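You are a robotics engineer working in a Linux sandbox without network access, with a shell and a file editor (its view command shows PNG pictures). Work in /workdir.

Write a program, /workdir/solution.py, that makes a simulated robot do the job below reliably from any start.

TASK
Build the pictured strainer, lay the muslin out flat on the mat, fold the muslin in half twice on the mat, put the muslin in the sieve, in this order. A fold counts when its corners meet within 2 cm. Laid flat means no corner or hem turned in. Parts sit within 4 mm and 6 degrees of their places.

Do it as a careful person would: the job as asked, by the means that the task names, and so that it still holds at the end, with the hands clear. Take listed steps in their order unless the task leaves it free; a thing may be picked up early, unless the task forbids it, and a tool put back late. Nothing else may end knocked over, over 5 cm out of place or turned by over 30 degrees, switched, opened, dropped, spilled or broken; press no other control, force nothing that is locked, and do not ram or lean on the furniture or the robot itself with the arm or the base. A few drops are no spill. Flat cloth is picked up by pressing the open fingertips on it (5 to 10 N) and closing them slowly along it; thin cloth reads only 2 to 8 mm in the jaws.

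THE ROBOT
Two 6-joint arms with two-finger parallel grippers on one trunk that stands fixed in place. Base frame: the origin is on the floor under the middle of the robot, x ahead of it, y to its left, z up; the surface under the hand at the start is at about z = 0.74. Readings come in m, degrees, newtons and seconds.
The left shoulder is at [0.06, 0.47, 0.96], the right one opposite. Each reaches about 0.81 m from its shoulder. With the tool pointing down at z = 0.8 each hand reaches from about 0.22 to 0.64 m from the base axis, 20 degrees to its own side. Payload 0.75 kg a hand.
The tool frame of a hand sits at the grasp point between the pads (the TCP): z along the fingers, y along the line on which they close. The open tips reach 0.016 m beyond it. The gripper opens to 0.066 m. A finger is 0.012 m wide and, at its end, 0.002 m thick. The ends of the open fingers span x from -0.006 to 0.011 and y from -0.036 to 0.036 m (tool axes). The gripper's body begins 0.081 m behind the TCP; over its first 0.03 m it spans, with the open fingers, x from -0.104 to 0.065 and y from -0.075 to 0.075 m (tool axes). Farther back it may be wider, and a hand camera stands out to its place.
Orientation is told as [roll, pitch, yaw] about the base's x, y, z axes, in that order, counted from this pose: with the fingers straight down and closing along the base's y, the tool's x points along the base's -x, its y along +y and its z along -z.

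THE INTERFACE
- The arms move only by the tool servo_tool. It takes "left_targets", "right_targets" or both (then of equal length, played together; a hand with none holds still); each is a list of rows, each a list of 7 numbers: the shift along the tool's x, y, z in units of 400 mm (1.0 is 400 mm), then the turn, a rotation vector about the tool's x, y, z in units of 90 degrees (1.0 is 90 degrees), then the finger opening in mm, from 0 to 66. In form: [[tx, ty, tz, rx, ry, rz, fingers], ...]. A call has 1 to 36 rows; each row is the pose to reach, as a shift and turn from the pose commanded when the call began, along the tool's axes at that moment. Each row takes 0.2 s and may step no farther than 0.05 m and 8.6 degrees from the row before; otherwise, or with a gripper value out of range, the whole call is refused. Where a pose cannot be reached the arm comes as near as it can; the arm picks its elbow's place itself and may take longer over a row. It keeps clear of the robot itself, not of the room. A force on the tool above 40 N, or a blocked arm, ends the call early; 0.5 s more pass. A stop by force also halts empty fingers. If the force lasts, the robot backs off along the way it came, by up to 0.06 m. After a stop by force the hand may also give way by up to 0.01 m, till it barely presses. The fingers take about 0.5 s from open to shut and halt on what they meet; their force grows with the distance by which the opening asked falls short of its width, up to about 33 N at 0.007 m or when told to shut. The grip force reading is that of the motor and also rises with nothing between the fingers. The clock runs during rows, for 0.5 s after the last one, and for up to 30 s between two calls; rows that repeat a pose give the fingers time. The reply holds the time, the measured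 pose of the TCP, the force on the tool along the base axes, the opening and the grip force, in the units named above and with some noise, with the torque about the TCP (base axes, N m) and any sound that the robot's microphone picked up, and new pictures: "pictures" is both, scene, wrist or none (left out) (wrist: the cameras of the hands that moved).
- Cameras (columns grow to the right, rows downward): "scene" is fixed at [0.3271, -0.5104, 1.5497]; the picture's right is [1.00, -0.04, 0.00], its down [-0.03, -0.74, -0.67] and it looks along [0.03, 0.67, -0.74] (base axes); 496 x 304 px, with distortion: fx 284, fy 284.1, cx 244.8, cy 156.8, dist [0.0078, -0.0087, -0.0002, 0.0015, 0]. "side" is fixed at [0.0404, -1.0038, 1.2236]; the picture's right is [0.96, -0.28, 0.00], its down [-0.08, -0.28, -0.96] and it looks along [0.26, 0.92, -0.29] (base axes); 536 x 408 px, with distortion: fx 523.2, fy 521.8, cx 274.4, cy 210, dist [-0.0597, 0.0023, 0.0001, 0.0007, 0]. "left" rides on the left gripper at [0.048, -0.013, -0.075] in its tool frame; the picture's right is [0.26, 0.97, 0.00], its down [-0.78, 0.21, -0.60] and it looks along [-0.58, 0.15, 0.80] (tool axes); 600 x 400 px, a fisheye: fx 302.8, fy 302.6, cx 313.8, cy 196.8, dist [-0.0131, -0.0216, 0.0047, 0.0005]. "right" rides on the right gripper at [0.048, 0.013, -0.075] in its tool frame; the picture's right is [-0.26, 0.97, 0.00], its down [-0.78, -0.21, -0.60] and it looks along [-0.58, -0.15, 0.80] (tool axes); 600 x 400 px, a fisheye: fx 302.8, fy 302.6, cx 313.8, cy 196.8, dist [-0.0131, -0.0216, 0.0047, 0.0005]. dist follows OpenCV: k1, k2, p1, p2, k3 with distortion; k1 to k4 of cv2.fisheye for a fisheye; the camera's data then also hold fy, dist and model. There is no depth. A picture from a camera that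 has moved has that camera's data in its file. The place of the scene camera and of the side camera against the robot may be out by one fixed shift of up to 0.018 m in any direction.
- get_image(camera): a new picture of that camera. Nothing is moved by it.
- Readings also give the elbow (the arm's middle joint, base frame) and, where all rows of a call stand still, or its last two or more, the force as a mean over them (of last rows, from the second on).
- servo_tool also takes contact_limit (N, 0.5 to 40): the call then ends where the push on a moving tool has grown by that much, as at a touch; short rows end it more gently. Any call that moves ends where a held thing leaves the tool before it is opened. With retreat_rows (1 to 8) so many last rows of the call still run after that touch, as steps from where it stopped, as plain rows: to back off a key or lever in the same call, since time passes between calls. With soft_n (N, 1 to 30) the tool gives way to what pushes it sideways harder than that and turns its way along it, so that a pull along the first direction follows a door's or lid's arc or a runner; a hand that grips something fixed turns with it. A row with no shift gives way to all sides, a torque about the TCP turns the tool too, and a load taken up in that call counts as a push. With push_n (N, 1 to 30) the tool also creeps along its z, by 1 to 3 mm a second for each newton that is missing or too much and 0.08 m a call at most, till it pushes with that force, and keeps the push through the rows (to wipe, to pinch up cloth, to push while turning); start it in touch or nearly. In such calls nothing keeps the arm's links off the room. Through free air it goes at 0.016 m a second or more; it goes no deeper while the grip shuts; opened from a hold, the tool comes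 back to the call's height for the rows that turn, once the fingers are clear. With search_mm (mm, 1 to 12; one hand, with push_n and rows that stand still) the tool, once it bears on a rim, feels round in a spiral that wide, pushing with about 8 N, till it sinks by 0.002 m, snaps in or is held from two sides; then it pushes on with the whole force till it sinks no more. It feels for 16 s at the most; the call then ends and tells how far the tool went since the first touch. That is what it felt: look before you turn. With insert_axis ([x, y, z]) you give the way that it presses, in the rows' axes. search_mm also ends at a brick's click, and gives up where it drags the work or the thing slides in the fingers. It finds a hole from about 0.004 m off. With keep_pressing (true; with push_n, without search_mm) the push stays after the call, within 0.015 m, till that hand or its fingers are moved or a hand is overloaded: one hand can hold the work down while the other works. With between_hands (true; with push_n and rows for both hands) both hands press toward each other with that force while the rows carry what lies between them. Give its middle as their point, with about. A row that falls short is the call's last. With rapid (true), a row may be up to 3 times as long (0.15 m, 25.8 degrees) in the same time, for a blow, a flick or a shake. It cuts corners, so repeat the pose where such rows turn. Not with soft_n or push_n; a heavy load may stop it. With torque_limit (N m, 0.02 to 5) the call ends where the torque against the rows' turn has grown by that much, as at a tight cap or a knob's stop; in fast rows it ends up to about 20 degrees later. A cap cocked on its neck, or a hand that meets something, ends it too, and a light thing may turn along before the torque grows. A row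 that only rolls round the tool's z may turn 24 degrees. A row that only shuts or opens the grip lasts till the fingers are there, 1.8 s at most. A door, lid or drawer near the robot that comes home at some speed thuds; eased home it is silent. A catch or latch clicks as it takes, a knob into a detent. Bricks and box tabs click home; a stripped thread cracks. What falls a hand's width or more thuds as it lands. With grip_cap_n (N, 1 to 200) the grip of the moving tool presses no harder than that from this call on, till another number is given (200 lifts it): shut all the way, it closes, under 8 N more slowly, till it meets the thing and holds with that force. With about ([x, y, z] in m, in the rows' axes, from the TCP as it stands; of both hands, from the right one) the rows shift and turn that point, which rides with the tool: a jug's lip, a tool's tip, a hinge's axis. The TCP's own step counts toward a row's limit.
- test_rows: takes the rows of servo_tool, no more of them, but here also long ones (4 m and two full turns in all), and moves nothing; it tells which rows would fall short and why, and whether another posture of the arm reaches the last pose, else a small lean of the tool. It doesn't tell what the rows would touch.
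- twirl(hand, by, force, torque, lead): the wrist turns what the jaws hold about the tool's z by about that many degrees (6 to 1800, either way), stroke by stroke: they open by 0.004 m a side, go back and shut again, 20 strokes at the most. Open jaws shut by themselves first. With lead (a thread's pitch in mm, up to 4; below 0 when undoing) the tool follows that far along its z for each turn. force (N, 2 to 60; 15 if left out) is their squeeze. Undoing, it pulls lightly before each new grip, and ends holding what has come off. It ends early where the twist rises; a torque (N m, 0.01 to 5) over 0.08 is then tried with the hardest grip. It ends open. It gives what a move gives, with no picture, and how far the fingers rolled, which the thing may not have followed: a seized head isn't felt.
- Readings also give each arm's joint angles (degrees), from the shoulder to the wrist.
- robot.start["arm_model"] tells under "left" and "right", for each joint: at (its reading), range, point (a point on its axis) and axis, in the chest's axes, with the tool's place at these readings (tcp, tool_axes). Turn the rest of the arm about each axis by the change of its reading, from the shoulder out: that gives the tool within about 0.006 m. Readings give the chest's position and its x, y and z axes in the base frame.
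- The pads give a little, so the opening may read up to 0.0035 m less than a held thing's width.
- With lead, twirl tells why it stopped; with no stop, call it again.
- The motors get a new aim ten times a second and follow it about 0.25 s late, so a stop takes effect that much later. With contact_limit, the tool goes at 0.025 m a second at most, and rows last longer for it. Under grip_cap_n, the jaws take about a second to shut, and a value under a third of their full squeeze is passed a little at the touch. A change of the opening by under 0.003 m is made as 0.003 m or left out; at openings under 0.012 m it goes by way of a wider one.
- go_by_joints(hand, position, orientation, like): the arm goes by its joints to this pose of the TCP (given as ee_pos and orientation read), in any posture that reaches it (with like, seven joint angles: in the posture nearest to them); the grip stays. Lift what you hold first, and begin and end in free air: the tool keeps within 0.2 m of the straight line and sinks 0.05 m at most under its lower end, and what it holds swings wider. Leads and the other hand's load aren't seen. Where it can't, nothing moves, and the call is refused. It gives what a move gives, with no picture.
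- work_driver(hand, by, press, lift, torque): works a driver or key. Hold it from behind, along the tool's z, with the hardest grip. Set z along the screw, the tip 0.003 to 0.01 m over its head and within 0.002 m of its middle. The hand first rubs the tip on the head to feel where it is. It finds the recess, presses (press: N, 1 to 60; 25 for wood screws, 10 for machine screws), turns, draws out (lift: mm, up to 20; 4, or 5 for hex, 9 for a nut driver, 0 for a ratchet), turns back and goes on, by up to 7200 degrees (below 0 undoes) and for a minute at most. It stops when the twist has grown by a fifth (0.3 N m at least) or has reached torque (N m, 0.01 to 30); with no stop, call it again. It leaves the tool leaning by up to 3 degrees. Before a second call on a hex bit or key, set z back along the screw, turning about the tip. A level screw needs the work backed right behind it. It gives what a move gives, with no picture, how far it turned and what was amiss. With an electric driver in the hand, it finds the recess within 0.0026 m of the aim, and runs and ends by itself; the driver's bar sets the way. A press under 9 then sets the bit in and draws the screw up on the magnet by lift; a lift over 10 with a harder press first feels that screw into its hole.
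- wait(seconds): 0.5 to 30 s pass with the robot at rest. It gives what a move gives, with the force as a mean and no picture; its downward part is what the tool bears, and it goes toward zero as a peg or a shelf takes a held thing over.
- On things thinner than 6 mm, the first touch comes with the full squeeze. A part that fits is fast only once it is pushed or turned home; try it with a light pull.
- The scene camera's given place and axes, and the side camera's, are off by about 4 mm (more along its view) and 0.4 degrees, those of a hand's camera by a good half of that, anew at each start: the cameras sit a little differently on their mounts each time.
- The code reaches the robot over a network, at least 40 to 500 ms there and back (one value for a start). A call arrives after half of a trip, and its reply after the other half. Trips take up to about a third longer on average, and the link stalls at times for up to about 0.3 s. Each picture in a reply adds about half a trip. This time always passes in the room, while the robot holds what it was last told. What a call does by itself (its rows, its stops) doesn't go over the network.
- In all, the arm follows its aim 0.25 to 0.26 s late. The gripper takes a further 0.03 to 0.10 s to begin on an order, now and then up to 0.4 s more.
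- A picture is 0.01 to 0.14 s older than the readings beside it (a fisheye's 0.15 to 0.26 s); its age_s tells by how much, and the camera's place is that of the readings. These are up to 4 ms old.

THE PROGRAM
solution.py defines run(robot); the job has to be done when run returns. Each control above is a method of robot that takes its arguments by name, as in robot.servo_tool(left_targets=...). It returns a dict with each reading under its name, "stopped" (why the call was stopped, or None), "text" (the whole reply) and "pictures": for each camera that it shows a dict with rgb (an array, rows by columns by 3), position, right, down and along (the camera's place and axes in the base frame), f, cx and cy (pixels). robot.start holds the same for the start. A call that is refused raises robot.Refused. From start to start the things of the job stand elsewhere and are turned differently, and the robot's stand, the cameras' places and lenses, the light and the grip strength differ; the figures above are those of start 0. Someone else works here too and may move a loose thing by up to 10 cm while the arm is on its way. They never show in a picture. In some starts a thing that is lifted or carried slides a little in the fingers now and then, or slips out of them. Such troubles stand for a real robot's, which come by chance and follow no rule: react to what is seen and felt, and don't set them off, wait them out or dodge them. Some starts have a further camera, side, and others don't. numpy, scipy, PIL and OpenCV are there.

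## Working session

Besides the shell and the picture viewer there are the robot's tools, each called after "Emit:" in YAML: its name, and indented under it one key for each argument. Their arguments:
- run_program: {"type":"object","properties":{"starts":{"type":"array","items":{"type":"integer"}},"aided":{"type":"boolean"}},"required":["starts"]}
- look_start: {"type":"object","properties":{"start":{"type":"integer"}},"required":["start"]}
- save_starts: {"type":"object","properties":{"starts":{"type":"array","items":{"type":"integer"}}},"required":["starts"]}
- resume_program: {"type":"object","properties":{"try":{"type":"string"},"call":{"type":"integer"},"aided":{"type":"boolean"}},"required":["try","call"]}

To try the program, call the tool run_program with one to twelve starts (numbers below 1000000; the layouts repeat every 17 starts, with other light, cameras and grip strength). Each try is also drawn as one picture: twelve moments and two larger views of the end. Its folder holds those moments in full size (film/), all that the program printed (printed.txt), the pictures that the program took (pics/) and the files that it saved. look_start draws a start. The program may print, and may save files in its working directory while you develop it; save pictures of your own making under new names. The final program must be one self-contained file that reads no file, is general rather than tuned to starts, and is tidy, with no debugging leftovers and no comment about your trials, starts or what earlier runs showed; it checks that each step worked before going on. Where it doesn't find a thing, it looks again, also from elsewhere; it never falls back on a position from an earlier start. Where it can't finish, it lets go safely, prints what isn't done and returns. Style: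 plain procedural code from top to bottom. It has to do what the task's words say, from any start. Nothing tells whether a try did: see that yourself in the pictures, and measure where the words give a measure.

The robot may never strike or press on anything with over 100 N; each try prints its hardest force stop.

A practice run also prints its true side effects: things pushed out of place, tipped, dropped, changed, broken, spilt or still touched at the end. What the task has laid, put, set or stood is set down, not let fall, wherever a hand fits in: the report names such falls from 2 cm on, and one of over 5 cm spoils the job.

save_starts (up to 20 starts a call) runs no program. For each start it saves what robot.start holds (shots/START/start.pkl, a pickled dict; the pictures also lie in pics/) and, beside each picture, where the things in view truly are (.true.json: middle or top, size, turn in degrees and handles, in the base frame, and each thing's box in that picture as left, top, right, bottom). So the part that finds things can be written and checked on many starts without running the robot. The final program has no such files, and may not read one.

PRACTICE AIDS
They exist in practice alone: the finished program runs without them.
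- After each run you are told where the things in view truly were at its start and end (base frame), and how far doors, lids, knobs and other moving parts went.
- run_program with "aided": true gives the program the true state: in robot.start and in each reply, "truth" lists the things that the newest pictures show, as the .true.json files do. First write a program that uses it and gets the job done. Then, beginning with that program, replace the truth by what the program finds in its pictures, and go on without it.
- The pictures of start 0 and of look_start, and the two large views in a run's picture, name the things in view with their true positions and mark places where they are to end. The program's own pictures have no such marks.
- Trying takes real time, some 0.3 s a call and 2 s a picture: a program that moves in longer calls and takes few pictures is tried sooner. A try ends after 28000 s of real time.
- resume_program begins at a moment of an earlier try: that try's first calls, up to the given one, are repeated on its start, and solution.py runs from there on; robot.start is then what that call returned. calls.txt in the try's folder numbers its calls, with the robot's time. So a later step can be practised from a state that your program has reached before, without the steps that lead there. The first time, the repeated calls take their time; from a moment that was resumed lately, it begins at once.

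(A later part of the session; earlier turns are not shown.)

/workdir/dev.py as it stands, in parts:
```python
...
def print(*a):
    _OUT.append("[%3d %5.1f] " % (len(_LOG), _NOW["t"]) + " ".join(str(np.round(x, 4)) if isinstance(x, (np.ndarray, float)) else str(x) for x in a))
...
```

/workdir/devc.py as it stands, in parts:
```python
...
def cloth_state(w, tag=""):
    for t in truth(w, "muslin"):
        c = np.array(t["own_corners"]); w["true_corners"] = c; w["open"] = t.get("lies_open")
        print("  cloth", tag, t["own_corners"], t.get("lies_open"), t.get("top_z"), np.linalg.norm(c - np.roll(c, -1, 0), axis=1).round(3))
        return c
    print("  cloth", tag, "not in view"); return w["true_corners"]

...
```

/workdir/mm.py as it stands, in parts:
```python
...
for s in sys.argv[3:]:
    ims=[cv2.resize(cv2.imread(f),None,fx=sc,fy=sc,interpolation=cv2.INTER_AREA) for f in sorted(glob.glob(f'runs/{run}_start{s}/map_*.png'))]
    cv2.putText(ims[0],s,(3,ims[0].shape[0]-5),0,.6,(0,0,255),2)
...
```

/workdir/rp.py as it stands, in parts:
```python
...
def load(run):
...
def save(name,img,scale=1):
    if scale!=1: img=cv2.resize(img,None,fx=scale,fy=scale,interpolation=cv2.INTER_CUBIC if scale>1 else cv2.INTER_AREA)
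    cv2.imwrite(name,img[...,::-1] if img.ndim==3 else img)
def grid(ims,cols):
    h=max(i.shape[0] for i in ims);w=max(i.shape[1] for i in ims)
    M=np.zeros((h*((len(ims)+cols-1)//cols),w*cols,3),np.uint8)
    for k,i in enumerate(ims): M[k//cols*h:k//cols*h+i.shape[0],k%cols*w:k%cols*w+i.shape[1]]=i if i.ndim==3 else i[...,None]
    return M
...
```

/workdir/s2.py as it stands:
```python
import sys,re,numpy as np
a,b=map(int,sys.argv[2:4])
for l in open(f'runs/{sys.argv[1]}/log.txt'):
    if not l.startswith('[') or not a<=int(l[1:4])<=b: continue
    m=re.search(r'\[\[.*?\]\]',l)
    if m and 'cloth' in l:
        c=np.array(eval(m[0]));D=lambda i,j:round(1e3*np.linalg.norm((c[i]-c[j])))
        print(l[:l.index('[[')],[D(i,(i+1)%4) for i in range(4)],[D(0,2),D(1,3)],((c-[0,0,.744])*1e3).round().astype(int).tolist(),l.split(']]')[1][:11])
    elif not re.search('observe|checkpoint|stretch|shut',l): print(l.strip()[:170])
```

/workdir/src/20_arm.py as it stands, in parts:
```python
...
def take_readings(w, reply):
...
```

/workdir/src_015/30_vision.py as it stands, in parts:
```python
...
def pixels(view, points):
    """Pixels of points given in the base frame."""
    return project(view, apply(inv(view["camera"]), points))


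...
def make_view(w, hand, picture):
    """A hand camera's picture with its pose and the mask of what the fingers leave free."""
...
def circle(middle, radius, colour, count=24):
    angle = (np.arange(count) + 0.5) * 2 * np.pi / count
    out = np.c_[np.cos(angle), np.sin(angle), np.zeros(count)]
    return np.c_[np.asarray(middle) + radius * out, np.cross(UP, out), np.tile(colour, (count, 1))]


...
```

```bash
cd /workdir && for s in 0 5 6 8; do echo == $s; n=$(awk '/fold plan/{print substr($0,2,3)+0; exit}' runs/023_start$s/log.txt); python3 s2.py 023_start$s $n 200 | grep -v "^\[.*down (" | grep -v "pinched" | cut -c1-190; done
```

```text
== 0
[ 70 219.4]   cloth seen 1.01  [244, 237, 243, 222] [332, 337] [[329, -158, 1], [560, -80, 1], [474, 141, 1], [249, 49, 10]]  0.96 0.757
[ 70 219.4] quad 0.0076 [0.2279 0.2431 0.2467 0.2479] gaps [8. 3. 2. 2.]
[ 70 219.4] fold plan
[ 74 234.0] pressed left (0.001, 0.045, 0.023) [-0.3047 -0.2926 -0.0347] [ 3.6 -5.4 10.4] [  0.  -0. 111.]
[ 74 234.0] pressed right (0.001, 0.045, 0.023) [1.2247 2.0116 0.3749] [-1.9 -1.1  9.2] [  0.  -0. -69.]
[ 75 236.5] stopped: stopped in row 4 (left hand): the held thing left the tool; the commanded pose is now the measured one
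[ 77 240.3] lifted [0.0015, 0.0015]
[ 80 245.4]   cloth hanging  [11, 226, 4, 216] [217, 225] [[327, -159, 22], [335, -165, 18], [244, 42, 22], [241, 39, 21]]  0.1 0.886 
[ 81 250.0]   cloth down  [7, 241, 6, 230] [234, 237] [[404, -134, 3], [404, -141, 1], [327, 87, 7], [328, 83, 11]]  0.47 0.764
[ 83 253.4] stroked ('left', array([-1.2016,  0.9001, -1.4896]), array([-2.5,  2.4, -0.8])) ('right', array([-1.1203, -0.5665, -0.369 ]), array([-1.1, -1.2,  0. ]))
[ 86 265.9]   cloth seen 0.52  [7, 242, 6, 230] [235, 237] [[404, -134, 3], [404, -141, 1], [327, 88, 7], [328, 83, 10]]  0.5 0.76 [
[ 86 265.9] quad 0.0063 [0.2362 0.1254 0.2496 0.1234] gaps [60. 65. 53. 59.]
[ 86 265.9] fold plan
[ 90 279.6] pressed right (-0.007, 0.021, 0.021) [ 1.0677  2.3587 -0.2246] [2.  4.1 7.5] [  7. -29.  20.]
[ 92 284.4] lifted [0.0013]
[ 93 290.4]   cloth down  [9, 194, 178, 12] [185, 20] [[400, -133, 3], [404, -141, 1], [320, 34, 1], [399, -125, 12]]  0.34 0.774
[ 95 293.7] stroked ('right', array([-0.4295,  1.7748,  0.581 ]), array([ 0.7, -0.4, -1.1]))
[ 97 301.0]   cloth seen 0.35  [9, 195, 180, 12] [186, 20] [[400, -133, 3], [404, -141, 1], [319, 34, 1], [402, -125, 12]]  0.35 0.773
[ 97 301.0] quad 0.0119 [0.1987 0.1187 0.1278 0.1545] gaps [ 39.  82.  64. 102.]
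[101 315.7] pressed left (-0.008, 0.024, 0.024) [ 0.059  -0.3178  0.9745] [ 4.  -5.4 12.1] [-3. -1. 24.]
[103 320.6] lifted [0.0015]
[105 328.0]   cloth hanging  [85, 156, 149, 74] [211, 22] [[556, 214, -3], [500, 277, 3], [471, 342, 142], [507, 265, 20]]  0.17 0.93 
[106 333.3]   cloth down  [98, 137, 156, 94] [206, 36] [[586, 217, -3], [503, 269, 7], [503, 406, 1], [511, 255, 39]]  0.32 0.789
[108 337.6]   cloth end  [98, 137, 155, 94] [207, 36] [[586, 217, -3], [503, 269, 7], [503, 406, 3], [511, 255, 39]]  0.33 0.789
== 5
[ 49 154.1]   cloth seen 1.05  [235, 243, 239, 238] [345, 330] [[319, -153, 1], [262, 75, 1], [495, 144, 6], [548, -89, 1]]  0.99 0.754
[ 49 154.1] quad 0.0052 [0.2382 0.2487 0.2518 0.2438] gaps [6. 1. 1. 0.]
[ 49 154.1] fold plan
[ 53 168.7] pressed left (0.001, 0.045, 0.023) [ 1.0318 -0.2302  0.1657] [ 0.4 -0.2  8.4] [  0.  -0. 104.]
[ 53 168.7] pressed right (0.001, 0.045, 0.023) [ 1.5479  1.4232 -0.1033] [ 3.2  2.1 12. ] [  0.  -0. -76.]
[ 55 179.7] lifted [0.0016, 0.0016]
[ 56 183.5]   cloth hanging  [227, 18, 234, 11] [241, 220] [[295, -158, 17], [244, 63, 28], [252, 79, 24], [298, -150, 24]]  0.1 0.887 
[ 57 188.1]   cloth down  [232, 14, 236, 14] [245, 223] [[380, -138, 9], [318, 86, 5], [313, 98, 1], [386, -126, 5]]  0.48 0.762
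[ 59 191.6] stroked ('left', array([-1.3947,  0.1897, -1.964 ]), array([-1.1,  1.6, -0.6])) ('right', array([-0.8632,  0.9182, -1.598 ]), array([2.8, 1.6, 0.4]))
[ 62 203.7]   cloth seen 0.52  [232, 14, 236, 14] [245, 223] [[380, -138, 9], [318, 86, 5], [313, 98, 1], [386, -126, 5]]  0.5 0.758 
[ 62 203.7] quad 0.0035 [0.2458 0.1239 0.243  0.122 ] gaps [62. 61. 58. 58.]
[ 62 203.7] fold plan
[ 66 217.6] pressed right (-0.007, 0.021, 0.021) [ 0.6376 -0.0228 -0.3778] [ 3.9  3.3 11.2] [ 3.  1. 16.]
[ 68 222.5] lifted [0.0019]
[ 69 228.4]   cloth down  [26, 11, 16, 23] [29, 9] [[314, 96, 30], [314, 88, 5], [313, 98, 1], [321, 87, 10]]  0.25 0.784
[ 71 231.4] stroked ('right', array([-0.1728,  1.5145,  3.2549]), array([0.7, 1.7, 0.5]))
[ 73 239.0]   cloth seen 0.26  [22, 10, 13, 26] [13, 5] [[307, 109, 3], [314, 88, 2], [313, 98, 1], [318, 86, 4]]  0.27 0.763
[ 73 239.0] quad 0.0085 [0.1296 0.1222 0.1167 0.1265] gaps [84. 84. 87. 95.]
[ 77 253.6] pressed left (-0.008, 0.024, 0.024) [ 0.0224 -0.2333  0.2557] [ 1.3 -1.3 10.6] [ 3.  1. 17.]
[ 79 258.3] lifted [0.0026]
[ 81 266.2]   cloth hanging  [18, 25, 46, 24] [34, 21] [[469, 422, 77], [475, 407, 85], [476, 390, 67], [472, 420, 101]]  0.09 0.946
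[ 82 271.6]   cloth down  [14, 6, 9, 17] [13, 4] [[468, 407, 2], [472, 394, 3], [466, 394, 1], [474, 391, 5]]  0.22 0.78 
[ 84 275.9]   cloth end  [14, 5, 9, 17] [13, 4] [[468, 407, 2], [471, 393, 3], [466, 394, 1], [474, 391, 5]]  0.24 0.777
== 6
[ 83 270.8]   cloth seen 1.03  [226, 244, 247, 234] [325, 347] [[244, -72, -3], [234, 154, -3], [478, 153, 4], [477, -94, 4]]  0.98 0.756
[ 83 270.8] quad 0.0068 [0.2452 0.241  0.2477 0.2411] gaps [ 2. 11.  0.  0.]
[ 83 270.8] fold plan
[ 87 285.7] pressed left (0.001, 0.045, 0.023) [ 0.8261  0.3346 -0.1201] [-2.2  0.9 10.4] [ 5.  0. 91.]
[ 87 285.7] pressed right (0.001, 0.045, 0.023) [ 0.0363 -0.2278  0.117 ] [ 0.2 -0.3  3.1] [  0.  -0. -89.]
[ 89 296.2] lifted [0.0022, 0.0022]
[ 90 299.5]   cloth hanging  [228, 27, 237, 11] [228, 237] [[268, -81, 21], [248, 146, 21], [275, 147, 21], [274, -90, 19]]  0.09 0.886
[ 91 304.5]   cloth down  [238, 3, 244, 7] [237, 245] [[346, -87, 3], [335, 151, 3], [333, 150, 1], [345, -94, 1]]  0.47 0.762
[ 93 308.3] stroked ('left', array([-1.671 , -0.0251, -3.0539]), array([ 0.8, -1.4, -0.5])) ('right', array([ 1.64  , -0.3342,  0.1386]), array([ 1. ,  1.7, -0.6]))
[ 96 321.0]   cloth seen 0.53  [239, 7, 246, 10] [236, 249] [[346, -82, 3], [350, 157, 3], [344, 154, 1], [345, -92, 1]]  0.49 0.753
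[ 96 321.0] quad 0.008 [0.2475 0.1209 0.2456 0.1235] gaps [61. 60. 56. 59.]
[ 96 321.0] fold plan
[100 335.5] pressed left (-0.007, 0.021, 0.021) [ 0.3814  0.2378 -0.6678] [-0.8  1.3  8.3] [-3. 15. -1.]
[102 340.6] lifted [0.0018]
[103 346.5]   cloth down  [34, 142, 163, 11] [152, 42] [[346, -81, 3], [357, -64, 30], [303, 65, 7], [345, -92, 1]]  0.34 0.774
[105 349.6] stroked ('left', array([ 0.7577, -1.3694,  0.2927]), array([ 3.3, -2.9, -0.6]))
[107 357.9]   cloth seen 0.35  [8, 158, 163, 10] [153, 12] [[346, -82, 3], [351, -85, 8], [302, 65, 6], [345, -92, 1]]  0.34 0.768
[107 357.9] quad 0.0205 [0.2007 0.108  0.1288 0.1697] gaps [ 53.  79.  65. 100.]
[111 372.7] pressed left (-0.008, 0.024, 0.024) [-0.3814 -0.8625  1.1846] [ 2.4 -1.2  9.7] [-3. -1. 11.]
[113 377.9] lifted [0.0018]
[115 385.3]   cloth hanging  [79, 201, 173, 91] [247, 33] [[603, 227, -3], [529, 254, 3], [468, 312, 186], [532, 273, 30]]  0.15 0.931
[116 390.8]   cloth down  [80, 214, 185, 99] [264, 37] [[624, 233, 1], [545, 236, 16], [442, 423, 21], [538, 266, 36]]  0.32 0.792
[118 395.2]   cloth end  [81, 213, 186, 98] [264, 36] [[623, 233, 0], [544, 237, 16], [441, 423, 15], [538, 266, 36]]  0.32 0.792
== 8
[ 90 269.6]   cloth seen 1.04  [233, 240, 240, 245] [342, 335] [[257, 129, 3], [290, -102, 8], [529, -79, 1], [500, 159, 6]]  0.98 0.753
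[ 90 269.6] quad 0.008 [0.2438 0.246  0.2471 0.246 ] gaps [ 0. 10.  2.  0.]
[ 90 269.6] fold plan
[ 94 284.0] pressed left (0.001, 0.045, 0.023) [ 0.8363  1.3823 -0.0185] [-0.2  1.1  9.2] [ 0. -0. 97.]
[ 94 284.0] pressed right (0.001, 0.045, 0.023) [1.1258 1.3135 0.607 ] [0.4 1.9 7. ] [  0.  -0. -83.]
[ 96 296.4] lifted [0.0016, 0.0014]
[ 97 299.9]   cloth hanging  [232, 32, 240, 25] [241, 234] [[224, 121, 20], [251, -109, 29], [282, -113, 24], [249, 125, 18]]  0.11 0.885
[ 98 304.5]   cloth down  [232, 20, 242, 5] [243, 232] [[315, 136, 6], [359, -91, 22], [352, -104, 8], [313, 135, 1]]  0.48 0.766
[100 308.2] stroked ('left', array([-1.0177,  0.871 , -1.3639]), array([-0.8,  1.5, -0.3])) ('right', array([0.3495, 0.8442, 2.0743]), array([-3.6, -4.1, -0.3]))
[103 320.1]   cloth seen 0.53  [234, 21, 242, 4] [242, 235] [[315, 135, 5], [364, -93, 22], [352, -104, 9], [313, 135, 1]]  0.5 0.766 
[103 320.1] quad 0.0044 [0.2448 0.1237 0.2465 0.1254] gaps [58. 62. 62. 59.]
[103 320.1] fold plan
[107 334.6] pressed left (-0.007, 0.021, 0.021) [-0.2949  0.895  -0.4227] [ 2.  -1.3 14. ] [-3. -1.  9.]
[109 339.6] lifted [0.0018]
[110 345.5]   cloth down  [8, 12, 167, 160] [14, 166] [[361, -92, 12], [362, -98, 17], [353, -103, 11], [296, 54, 12]]  0.32 0.78 
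[112 348.8] stroked ('left', array([-0.1968,  0.3754, -1.2679]), array([ 3. , -6.2, -0.2]))
[114 357.3]   cloth seen 0.35  [17, 14, 178, 162] [17, 177] [[353, -86, 12], [364, -97, 18], [353, -103, 11], [295, 65, 1]]  0.35 0.774
[114 357.3] quad 0.0165 [0.2175 0.1152 0.1081 0.1736] gaps [40. 83. 70. 99.]
[118 372.0] pressed left (-0.008, 0.024, 0.024) [-0.5395 -0.8272  0.2503] [ 1.8 -2.7 10.1] [-3. -1. 14.]
[120 377.0] lifted [0.0018]
[122 384.1]   cloth hanging  [105, 133, 150, 185] [43, 250] [[480, 283, 16], [546, 204, -3], [461, 289, 54], [487, 358, 185]]  0.18 0.951
[123 389.5]   cloth down  [137, 159, 150, 193] [44, 262] [[454, 276, 12], [570, 204, -3], [462, 318, 23], [516, 458, 32]]  0.38 0.787
[125 393.9]   cloth end  [138, 160, 147, 186] [43, 264] [[454, 278, 9], [569, 203, -3], [461, 318, 23], [502, 458, 8]]  0.39 0.787
```

```bash
cd /workdir && cat > mm2.py <<'E'
import sys,glob,cv2,numpy as np
# last n maps for each start: mm2.py run scale n starts...
run,sc,n=sys.argv[1],float(sys.argv[2]),int(sys.argv[3]);ims=[]
for s in sys.argv[4:]:
    for k,f in enumerate(sorted(glob.glob(f'runs/{run}_start{s}/map_*.png'))[-n:]):
        im=cv2.imread(f);im=im[:, :300];im=cv2.resize(im,None,fx=sc,fy=sc,interpolation=cv2.INTER_AREA);cv2.putText(im,s,(3,im.shape[0]-5),0,.6,(0,0,255),2);ims.append(im)
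m=1600//ims[0].shape[1]//n*n
rows=[np.hstack(ims[k:k+m]) for k in range(0,len(ims),m)]
W=max(r.shape[1] for r in rows);cv2.imwrite('v/a.png',np.vstack([np.pad(r,((0,0),(0,W-r.shape[1]),(0,0))) for r in rows]))
E
python3 mm2.py 023 .85 3 0 1 3 4 5 6 7 8 9 11
```

```text
(no output)
```

View /workdir/v/a.png

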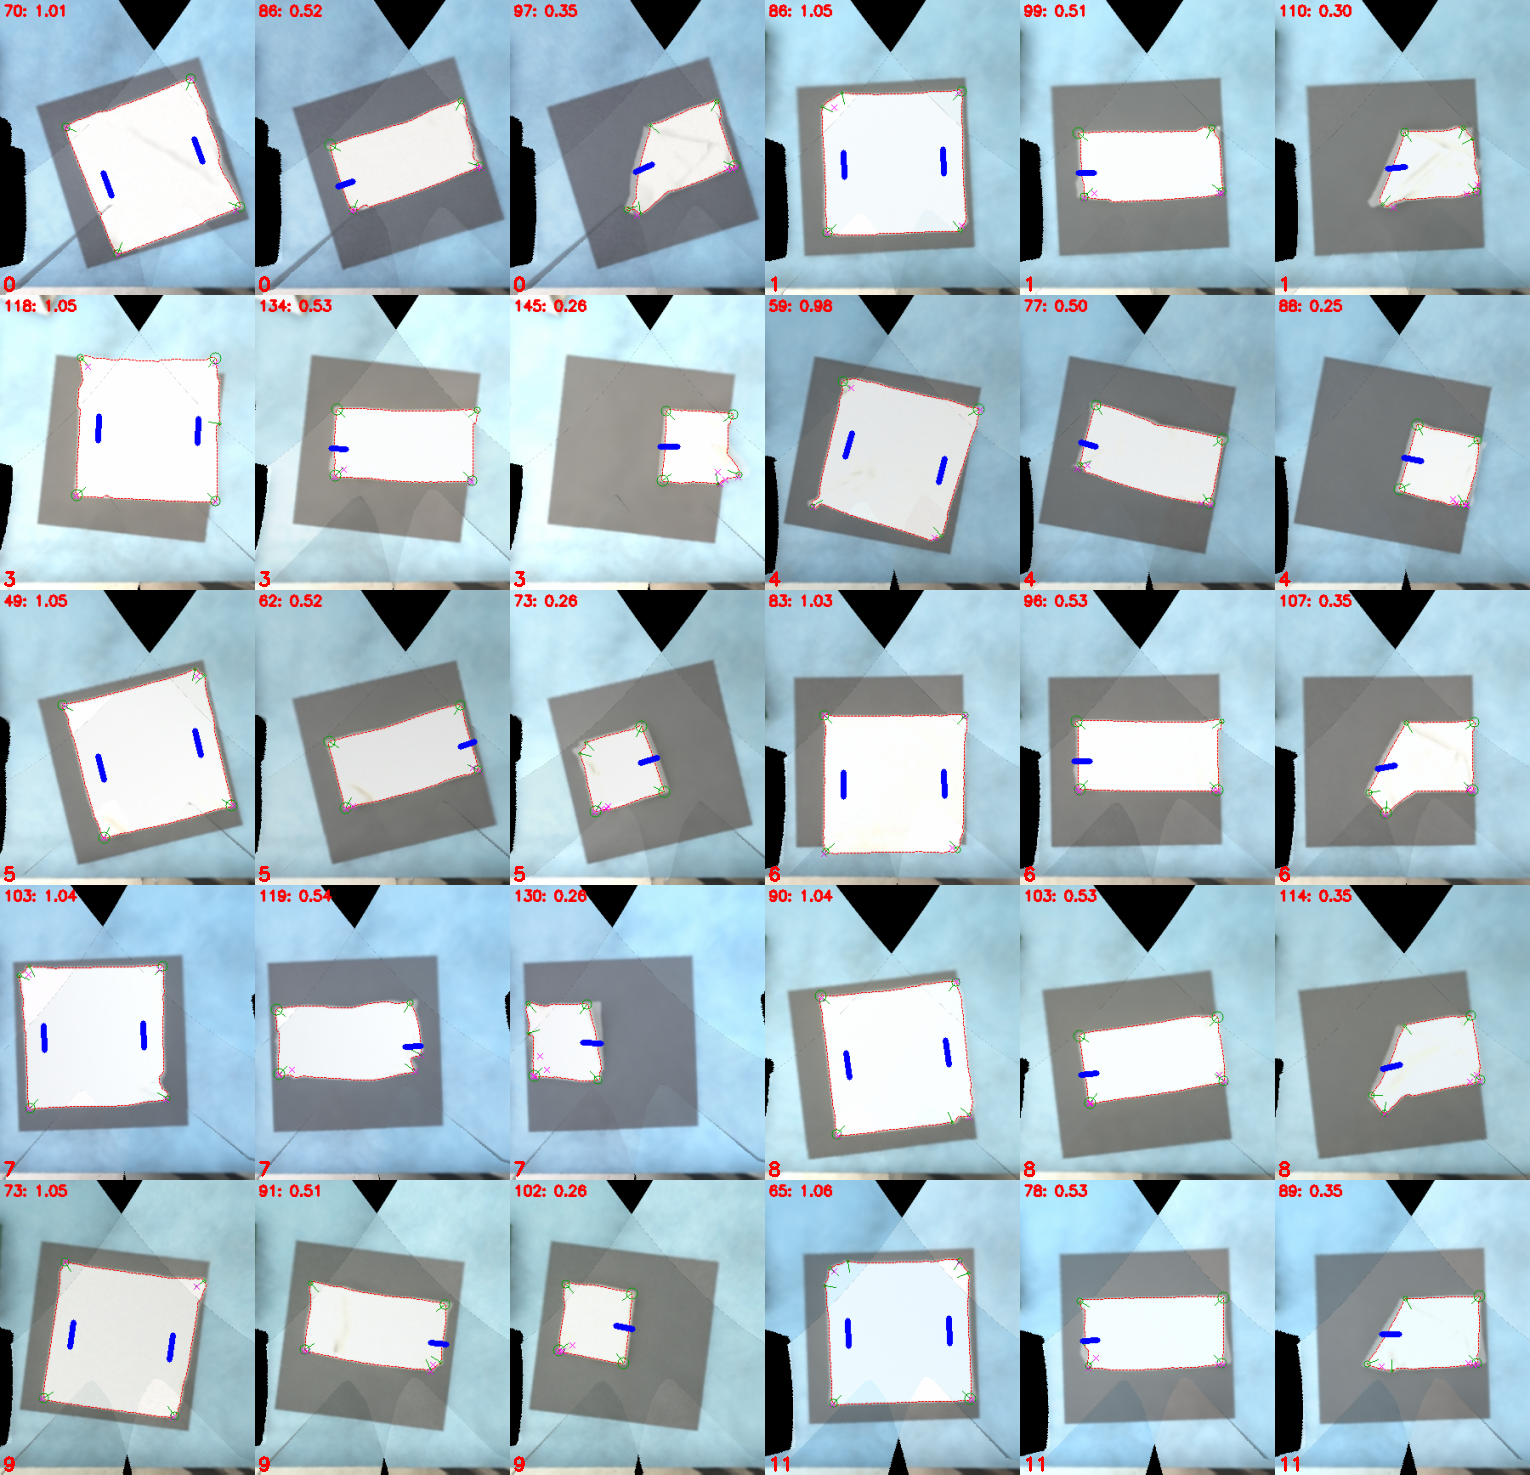

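```bash
cd /workdir && cat > s3.py <<'E'
import sys,re,glob,numpy as np
# for spreads that end nearly flat: sides (held-held, held-trail x2, trail-trail), diagonals and heights, when down and when seen
for d in sorted(glob.glob(f'runs/{sys.argv[1]}_start*'),key=lambda d:int(d.split('start')[1])):
    st={}
    for l in open(d+'/log.txt'):
        if 'fold plan' in l: break
        if 'pressed' in l: st.setdefault('p',[]).append(re.search(r'\((.*?)\)',l)[1].split(', ')[1])
        m=re.search(r'cloth (hanging|down|seen).*?(\[\[.*?\]\]) ([\d.]+)',l)
        if not m: continue
        st[m[1]]=np.array(eval(m[2]))
        if m[1]=='seen':
            if float(m[3])>.88 and 'hanging' in st:
                k=max(range(4),key=lambda k:st['hanging'][k,2]+st['hanging'][(k+1)%4,2]);o=[]
                for t in('hanging','down','seen'):
                    c=np.roll(st[t],-k,0);D=lambda i,j:round(1e3*np.linalg.norm((c[i]-c[j])))
                    o.append(f"hh {D(0,1)} ht {D(1,2)},{D(0,3)} tt {D(2,3)}"+(f" d {D(0,2)},{D(1,3)} z {((c[:,2]-.744)*1e3).round().astype(int).tolist()}" if t!='hanging' else ''))
                print(d.split('_')[1][5:],l[1:4],m[3],' | '.join(o),','.join(x[3:] for x in st['p']))
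            st={}
E
python3 s3.py 023; for s in 0 1 3 4 5 6 7 8 9 10 11; do awk '/fold plan/{f++} f==2' runs/023_start$s/log.txt | grep -E "pressed|shut" | head -2 | tr '\n' ' ' | sed 's/  */ /g' | cut -c12-220; echo " <- $s"; done
```

```text
0  52 0.92 hh 199 ht 199,209 tt 221 | hh 189 ht 221,239 tt 235 d 326,296 z [11, 0, 4, 4] | hh 194 ht 228,239 tt 235 d 327,305 z [12, 1, 4, 2] 21,21
0  70 0.96 hh 213 ht 188,218 tt 217 | hh 202 ht 243,233 tt 244 d 323,327 z [19, 3, 1, 1] | hh 222 ht 244,243 tt 237 d 337,332 z [10, 1, 1, 1] 21,21,35
1  37 0.93 hh 203 ht 218,210 tt 220 | hh 198 ht 227,230 tt 243 d 329,304 z [1, 8, 1, 1] | hh 205 ht 224,237 tt 241 d 339,301 z [7, 7, 1, 1] 21,21
1  72 0.94 hh 206 ht 200,219 tt 225 | hh 197 ht 220,234 tt 239 d 333,293 z [12, 8, 1, 1] | hh 195 ht 214,237 tt 239 d 339,281 z [8, 1, 1, 1] 21,21,35
1  86 0.99 hh 227 ht 227,221 tt 214 | hh 223 ht 233,214 tt 222 d 331,299 z [3, 4, 6, 12] | hh 237 ht 235,222 tt 221 d 339,307 z [5, 1, 7, 12] 21,21
2  53 0.94 hh 196 ht 199,164 tt 216 | hh 200 ht 182,223 tt 219 d 274,306 z [1, 0, 20, 1] | hh 203 ht 192,218 tt 220 d 266,319 z [1, 1, 20, 1] 48,48
2  69 0.98 hh 206 ht 231,234 tt 220 | hh 220 ht 205,224 tt 224 d 282,332 z [26, 8, 15, 1] | hh 233 ht 228,235 tt 223 d 308,341 z [8, 7, 14, -3] 21,21
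2  86 0.98 hh 255 ht 230,241 tt 226 | hh 248 ht 203,233 tt 229 d 315,330 z [10, 10, 15, -3] | hh 240 ht 220,243 tt 228 d 318,340 z [8, 14, 15, -3] 21,21
 pressed right (-0.007, 0.021, 0.021) [ 1.0677 2.3587 -0.2246] [2. 4.1 7.5] [ 7. -29. 20.] [ 91 282.3] shut right 0.005 [-5.1786 4.0003 0.6211] [-0.6 3.5 5.2] 
 <- 0
 pressed left (-0.007, 0.021, 0.021) [-0.3174 0.6533 -0.6077] [ 0.9 -0.3 14.2] [-3. -0. 2.] [104 319.8] shut left 0.0017 [2.0529 4.5843 0.3284] [-1.3 1.4 5.3] 
 <- 1
 pressed left (-0.007, 0.021, 0.021) [ 1.2195 0.1455 -0.3631] [ 0.2 -1. 8.8] [-3. 0. -2.] [139 399.8] shut left 0.0018 [ 4.5991 8.1617 -0.0158] [1.7 3.4 9.1] 
 <- 3
 pressed left (-0.007, 0.021, 0.021) [ 0.1658 -1.2907 0.1266] [ 2.3 -1.4 4.6] [ -3. 1. -16.] [ 82 244.7] shut left 0.0062 [7.8237 9.7327 1.2769] [ 5.2 3.4 13.2] 
 <- 4
 pressed right (-0.007, 0.021, 0.021) [ 0.6376 -0.0228 -0.3778] [ 3.9 3.3 11.2] [ 3. 1. 16.] [ 67 220.3] shut right 0.0067 [ 8.9273 -9.7665 0.8624] [ 6.6 -3.6 11. ] 
 <- 5
 pressed left (-0.007, 0.021, 0.021) [ 0.3814 0.2378 -0.6678] [-0.8 1.3 8.3] [-3. 15. -1.] [101 338.4] shut left 0.0018 [2.8764 3.7175 0.1992] [-2.3 5. 6.1] 
 <- 6
 pressed left (-0.007, 0.021, 0.021) [ 1.5677 -1.4825 0.6117] [ 2.9 -4.8 10.2] [ 4. -15. 1.] [124 354.5] shut left 0.0027 [-2.6642 -1.7141 1.3598] [-0.8 1.1 4.6] 
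 <- 7
 pressed left (-0.007, 0.021, 0.021) [-0.2949 0.895 -0.4227] [ 2. -1.3 14. ] [-3. -1. 9.] [108 337.4] shut left 0.0018 [1.8669 5.8731 0.3379] [ 0.1 4.1 10.7] 
 <- 8
 pressed left (-0.007, 0.021, 0.021) [ 0.6899 -1.9993 0.5644] [ 3.3 -6.7 10.6] [ -1. -30. -9.] [ 96 286.9] shut left 0.0025 [-4.5827 -2.8241 0.8781] [-0.9 -1. 4.2] 
 <- 9
 pressed left (-0.007, 0.021, 0.021) [ 0.2366 0.6966 -0.4087] [ 1.6 -0.1 12.6] [ -3. 1. -12.] [125 386.3] shut left 0.0016 [3.2216 4.6383 0.3859] [ 1.9 2.1 12.2] 
 <- 10
 pressed left (-0.007, 0.021, 0.021) [ 0.2477 0.013 -0.3619] [-1.3 2.1 4.6] [-3. -0. 2.] [ 83 280.5] shut left 0.0031 [2.6081 5.0376 0.1336] [1.4 1.7 6.6] 
 <- 11Traceback (most recent call last):
  File "/workdir/s3.py", line 7, in <module>
    if 'pressed' in l: st.setdefault('p',[]).append(re.search(r'\((.*?)\)',l)[1].split(', ')[1])
                                                    ~~~~~~~~~~~~~~~~~~~~~~~~~~~~~~~~~~~~~~~~^^^
IndexError: list index out of range
```

```bash
cd /workdir && cat > s4.py <<'E'
import sys,re,glob,numpy as np
for run in sys.argv[1:]:
  for d in sorted(glob.glob(f'runs/{run}_start*'),key=lambda d:int(d.split('start')[1])):
    o=[]
    for l in open(d+'/log.txt'):
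        if 'fold plan' in l: break
        m=re.search(r'cloth seen.*?(\[\[.*?\]\]) ([\d.]+)',l)
        if m and float(m[2])>.9:
            c=np.array(eval(m[1]));D=lambda i,j:round(1e3*np.linalg.norm((c[i]-c[j])))
            o.append(f"{l[1:4].strip()}:{m[2]} {D(0,2)}/{D(1,3)}")
    print(d.split('/')[1],' | '.join(o))
E
python3 s4.py 023 015; ls runs/018_start3 runs/020_start3 runs/023_start1 runs/023_start1/pics | head -80 | tr '\n' ' '
```

```text
023_start0 52:0.92 305/327 | 70:0.96 332/337
023_start1 37:0.93 339/301 | 54:0.93 336/294 | 72:0.94 339/281 | 86:0.99 339/307
023_start2 53:0.94 319/266 | 69:0.98 341/308 | 86:0.98 340/318
023_start3 86:0.91 333/315 | 104:0.91 326/312 | 118:0.98 339/328
023_start4 59:0.93 342/302
023_start5 49:0.99 345/330
023_start6 83:0.98 325/347
023_start7 90:0.92 334/324 | 103:0.97 338/329
023_start8 51:0.91 317/308 | 71:0.97 343/312 | 90:0.98 342/335
023_start9 54:0.95 324/302 | 73:0.99 334/337
023_start10 93:0.95 285/331 | 107:1.0 347/333
023_start11 50:0.95 332/295 | 65:1.0 335/333
015_start0 121:0.93 340/326
015_start1 
015_start2 
015_start3 47:0.96 337/329
015_start4 
015_start5 59:0.93 338/305
015_start6 84:0.94 330/313
015_start7 82:0.92 323/306
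015_start8 
015_start9 74:0.93 338/319
015_start10 
015_start11 
runs/018_start3: calls.txt ck_018.pkl ck_033.pkl film film.png log.pkl log.txt map_003.png map_020.png map_034.png pics printed.txt solution.py  runs/020_start3: calls.txt film film.png log.pkl log.txt map_003.png pics printed.txt solution.py  runs/023_start1: calls.txt ck_011.pkl ck_023.pkl ck_036.pkl ck_052.pkl ck_071.pkl ck_085.pkl ck_086.pkl ck_099.pkl ck_110.pkl film film.png log.pkl log.txt map_012.png map_024.png map_037.png map_054.png map_072.png map_086.png map_099.png map_110.png pics printed.txt solution.py  runs/023_start1/pics: 000_left.json 000_left.png 000_right.json 000_right.png 000_scene.json 000_scene.png 000_side.json 000_side.png 003_left.json 003_left.png 003_right.json 003_right.png 004_left.json 004_left.png 004_right.json 004_right.png 016_left.json 016_left.png 016_right.json 016_right.png 033_left.json 033_left.png 033_right.json 033_right.png 052_left.json 052_left.png 
```

```bash
cd /workdir && sed -i "s/if 'pressed' in l:/if '] pressed' in l:/" s3.py && sed -i "s/print(d.split('_')\[1\]\[5:\],l\[1:4\],m\[3\],/print(d.split('_')[1][5:],l[1:4],m[3],'k',k,/" s3.py && python3 s3.py 023 | tail -n +9; grep -n "pressed" runs/023_start3/log.txt | head -3
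```

```text
17:[ 16  44.1] pressed right (-0.007, 0.021, 0.021) [ 1.1056 -0.032   0.2088] [-3.4 -1.   8.8] [ 6. -1. 47.]
30:[ 27  78.5] pressed left (-0.007, 0.021, 0.021) [ 1.1485 -0.6257 -0.3899] [ 1.4 -0.6  7. ] [-3.  0. -7.]
31:[ 27  78.5] pressed right (np.float64(0.018000000000000002), np.float64(0.06), np.float64(0.039)) [1.0569 2.0324 0.8841] [1.1 1.6 9.4] [ 0. -0. 13.]Traceback (most recent call last):
  File "/workdir/s3.py", line 7, in <module>
    if '] pressed' in l: st.setdefault('p',[]).append(re.search(r'\((.*?)\)',l)[1].split(', ')[1])
                                                      ~~~~~~~~~~~~~~~~~~~~~~~~~~~~~~~~~~~~~~~~^^^
IndexError: list index out of range
```

```bash
cd /workdir && cat rp.py; ls runs/023_start8/pics | grep png | tr '\n' ' '; sed -n 1,3p runs/023_start8/calls.txt | cut -c1-200
```

```text
"""load the library and logged runs offline"""
import glob, pickle, os, sys
exec(''.join(open(f).read() for f in sorted(glob.glob('/workdir/src/[1-8]*.py'))))
np.set_printoptions(precision=4,suppress=True,linewidth=190)
def load(run):
    if not os.path.isdir(run): run=glob.glob(f'/workdir/runs/{run}*')[0]
    s,L=pickle.load(open(run+'/log.pkl','rb'))
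    files={c:sorted(glob.glob(f'{run}/pics/*_{c}.png')) for c in('left','right','scene','side')}
    need={c:sum(c in r.get('pictures',{}) for r in [s]+[l[2] for l in L]) for c in files}
    files={c:f[len(f)-need[c]:] for c,f in files.items()}
    for r in [s]+[l[2] for l in L]:
        for c,p in r.get('pictures',{}).items():
            p['file']=files[c].pop(0);p['rgb']=cv2.imread(p['file'])[...,::-1].copy()
    return s,L
class Replay:
    class Refused(Exception): pass
    class End(BaseException): pass
    def __init__(s,run,upto=None): s.start,s.L=load(run);s.k=0;s.upto=upto or len(s.L)
    def __getattr__(s,name):
        def call(**k):
            if s.k>=s.upto: raise s.End('end')
            n,kk,r=s.L[s.k]
            if n!=name: raise s.End(f'diverged at {s.k}: {name} vs {n}')
            s.k+=1
            if 'refused' in r: raise s.Refused(r['refused'])
            return r
        return call
def mmdeg(v): return np.r_[v[:3]*1e3,np.degrees(v[3:])].round(2)
def save(name,img,scale=1):
    if scale!=1: img=cv2.resize(img,None,fx=scale,fy=scale,interpolation=cv2.INTER_CUBIC if scale>1 else cv2.INTER_AREA)
    cv2.imwrite(name,img[...,::-1] if img.ndim==3 else img)
def grid(ims,cols):
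    h=max(i.shape[0] for i in ims);w=max(i.shape[1] for i in ims)
    M=np.zeros((h*((len(ims)+cols-1)//cols),w*cols,3),np.uint8)
    for k,i in enumerate(ims): M[k//cols*h:k//cols*h+i.shape[0],k%cols*w:k%cols*w+i.shape[1]]=i if i.ndim==3 else i[...,None]
    return M
def draw(view,T,E,im=None,col=(255,0,0),sc=1):
    im=cv2.resize(view['rgb'],None,fx=sc,fy=sc,interpolation=cv2.INTER_CUBIC) if im is None else im
    for u in project(view,apply(T,E[:,:3])): cv2.circle(im,tuple(int(round((v+.5)*sc-.5)) for v in u),1 if sc>1.5 else 0,col,-1)
    return im
def label(im,t):
    im=im.copy();cv2.putText(im,str(t),(4,18),0,.6,(255,0,0),2);return im
000_left.png 000_right.png 000_scene.png 000_side.png 003_left.png 003_right.png 005_left.png 005_right.png 015_left.png 015_right.png 032_left.png 032_right.png 053_left.png 053_right.png 071_left.png 071_right.png 096_left.png 096_right.png 119_left.png 119_right.png 135_left.png 135_right.png 148_left.png 148_right.png 162_scene.png 1 0.9 s go_by_joints
2 1.9 s go_by_joints
3 6.7 s servo_tool
```

```bash
cd /workdir && sed -i "s/st.setdefault('p',\[\]).append(.*/st.setdefault('p',[]).append('   R' if 'np.float' in l else re.search(r'\\\\((.*?)\\\\)',l)[1].split(', ')[1])/" s3.py && python3 s3.py 023 | tail -n +9; cat > z3.py <<'E'
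exec(open('rp.py').read())
import re
ims=[]
for a in sys.argv[1:]:
    run,call=a.split(':');call=int(call);s,L=load(run)
    w=pickle.load(open(sorted(f for f in glob.glob(f'runs/{run}/ck_*.pkl') if int(f[-7:-4])<=call)[-1],'rb'))
    r=L[call-1][2];take_readings(w,r);c=np.array([t for t in r['truth'] if t['name']=='muslin'][0]['own_corners'])
    vs=[make_view(w,h,r['pictures'][h]) for h in r['pictures']]
    for k in (1,3):
        for v in vs:
            im=cv2.resize(cv2.getRectSubPix(v['rgb'],(50,50),tuple(map(float,pixels(v,c[k])))),(200,200),interpolation=cv2.INTER_CUBIC)
            im=(255*(im/255.)**3).astype(np.uint8);cv2.circle(im,(100,100),2,(255,0,0),-1);cv2.putText(im,f'{run[9:]}:{call} c{k} z{c[k,2]*1e3-744:.0f} d{np.linalg.norm(c[1]-c[3])*1e3:.0f}',(2,14),0,.45,(255,0,0),1);ims.append(im)
save('v/a.png',grid(ims,8))
E
python3 z3.py 023_start1:72 023_start1:86 023_start2:69 023_start2:86 023_start4:59 023_start8:71 023_start9:54 023_start11:50
```

```text
3  86 0.91 k 2 hh 234 ht 227,200 tt 217 | hh 226 ht 243,216 tt 216 d 330,306 z [14, 12, -3, 9] | hh 246 ht 245,215 tt 214 d 333,315 z [3, 7, -3, 15] 21,21
3 104 0.91 k 0 hh 204 ht 215,203 tt 245 | hh 188 ht 212,238 tt 247 d 325,296 z [0, 11, 1, 7] | hh 198 ht 221,240 tt 247 d 326,312 z [1, 8, 1, 7] 21,21,35
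3 118 0.98 k 2 hh 234 ht 227,198 tt 220 | hh 226 ht 244,232 tt 227 d 335,321 z [14, 12, -1, 21] | hh 245 ht 245,230 tt 225 d 339,328 z [2, 7, 1, 23] 21,21
4  59 0.93 k 2 hh 207 ht 217,222 tt 228 | hh 203 ht 232,212 tt 233 d 329,288 z [5, 14, -2, 25] | hh 221 ht 239,221 tt 233 d 342,302 z [7, 1, -2, 25] 21,48,35
5  49 0.99 k 2 hh 227 ht 230,223 tt 226 | hh 219 ht 229,231 tt 232 d 330,314 z [4, 4, 1, 1] | hh 239 ht 238,243 tt 235 d 345,330 z [6, 1, 1, 1] 21,21
6  68 0.9 k 0 hh 175 ht 215,185 tt 228 | hh 201 ht 244,229 tt 240 d 318,327 z [3, 13, 3, 3] | hh 222 ht 242,222 tt 235 d 324,327 z [1, 5, 3, 3] 21,48,35
6  83 0.98 k 2 hh 239 ht 203,235 tt 233 | hh 228 ht 224,230 tt 225 d 321,321 z [7, 8, -4, -3] | hh 247 ht 234,244 tt 226 d 325,347 z [4, 4, -3, -3] 21,21
7  90 0.92 k 3 hh 210 ht 189,194 tt 232 | hh 215 ht 233,199 tt 239 d 308,316 z [2, 12, 1, 11] | hh 241 ht 238,214 tt 239 d 324,334 z [9, 4, 1, 11] 48,21
7 103 0.97 k 1 hh 228 ht 222,209 tt 241 | hh 215 ht 225,236 tt 246 d 319,332 z [2, 14, 1, 2] | hh 232 ht 230,237 tt 244 d 329,338 z [1, 10, 1, 2] 21,21
8  51 0.91 k 2 hh 235 ht 233,182 tt 211 | hh 231 ht 230,192 tt 213 d 309,301 z [0, 9, 1, 20] | hh 238 ht 243,190 tt 219 d 317,308 z [0, 8, 1, 21] 21,48
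8  71 0.97 k 3 hh 239 ht 208,232 tt 219 | hh 231 ht 199,234 tt 223 d 306,320 z [10, 17, 20, -3] | hh 246 ht 221,240 tt 223 d 312,343 z [6, 5, 20, -3] 21,21,35
8  90 0.98 k 0 hh 220 ht 237,234 tt 238 | hh 218 ht 230,230 tt 240 d 327,321 z [4, 20, 1, 6] | hh 233 ht 240,245 tt 240 d 342,335 z [3, 8, 1, 6] 21,21,35
9  54 0.95 k 1 hh 194 ht 180,207 tt 212 | hh 204 ht 218,243 tt 209 d 296,320 z [14, 1, 19, 1] | hh 221 ht 216,243 tt 208 d 302,324 z [11, 1, 19, 1] 21,48,35
9  73 0.99 k 3 hh 215 ht 214,217 tt 234 | hh 213 ht 245,223 tt 231 d 315,330 z [11, 9, 2, 1] | hh 236 ht 245,236 tt 232 d 337,334 z [19, 3, 2, 1] 21,21,35
10  93 0.95 k 2 hh 206 ht 230,190 tt 208 | hh 179 ht 236,222 tt 228 d 286,323 z [1, 14, 3, 0] | hh 187 ht 241,219 tt 228 d 285,331 z [3, 10, 4, 1] 21,21
10 107 1.0 k 0 hh 225 ht 216,235 tt 222 | hh 217 ht 239,242 tt 242 d 335,330 z [11, 3, 1, 6] | hh 237 ht 236,246 tt 242 d 347,333 z [5, 1, 1, 6] 21,21
11  50 0.95 k 2 hh 195 ht 203,181 tt 222 | hh 193 ht 222,213 tt 227 d 301,303 z [0, 0, 1, 17] | hh 211 ht 219,231 tt 227 d 332,295 z [1, 0, 1, 15] 48,48
11  65 1.0 k 0 hh 235 ht 235,221 tt 214 | hh 219 ht 226,226 tt 222 d 322,309 z [6, 25, 1, 9] | hh 246 ht 242,236 tt 222 d 335,333 z [5, 10, 1, 8] 21,21
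```

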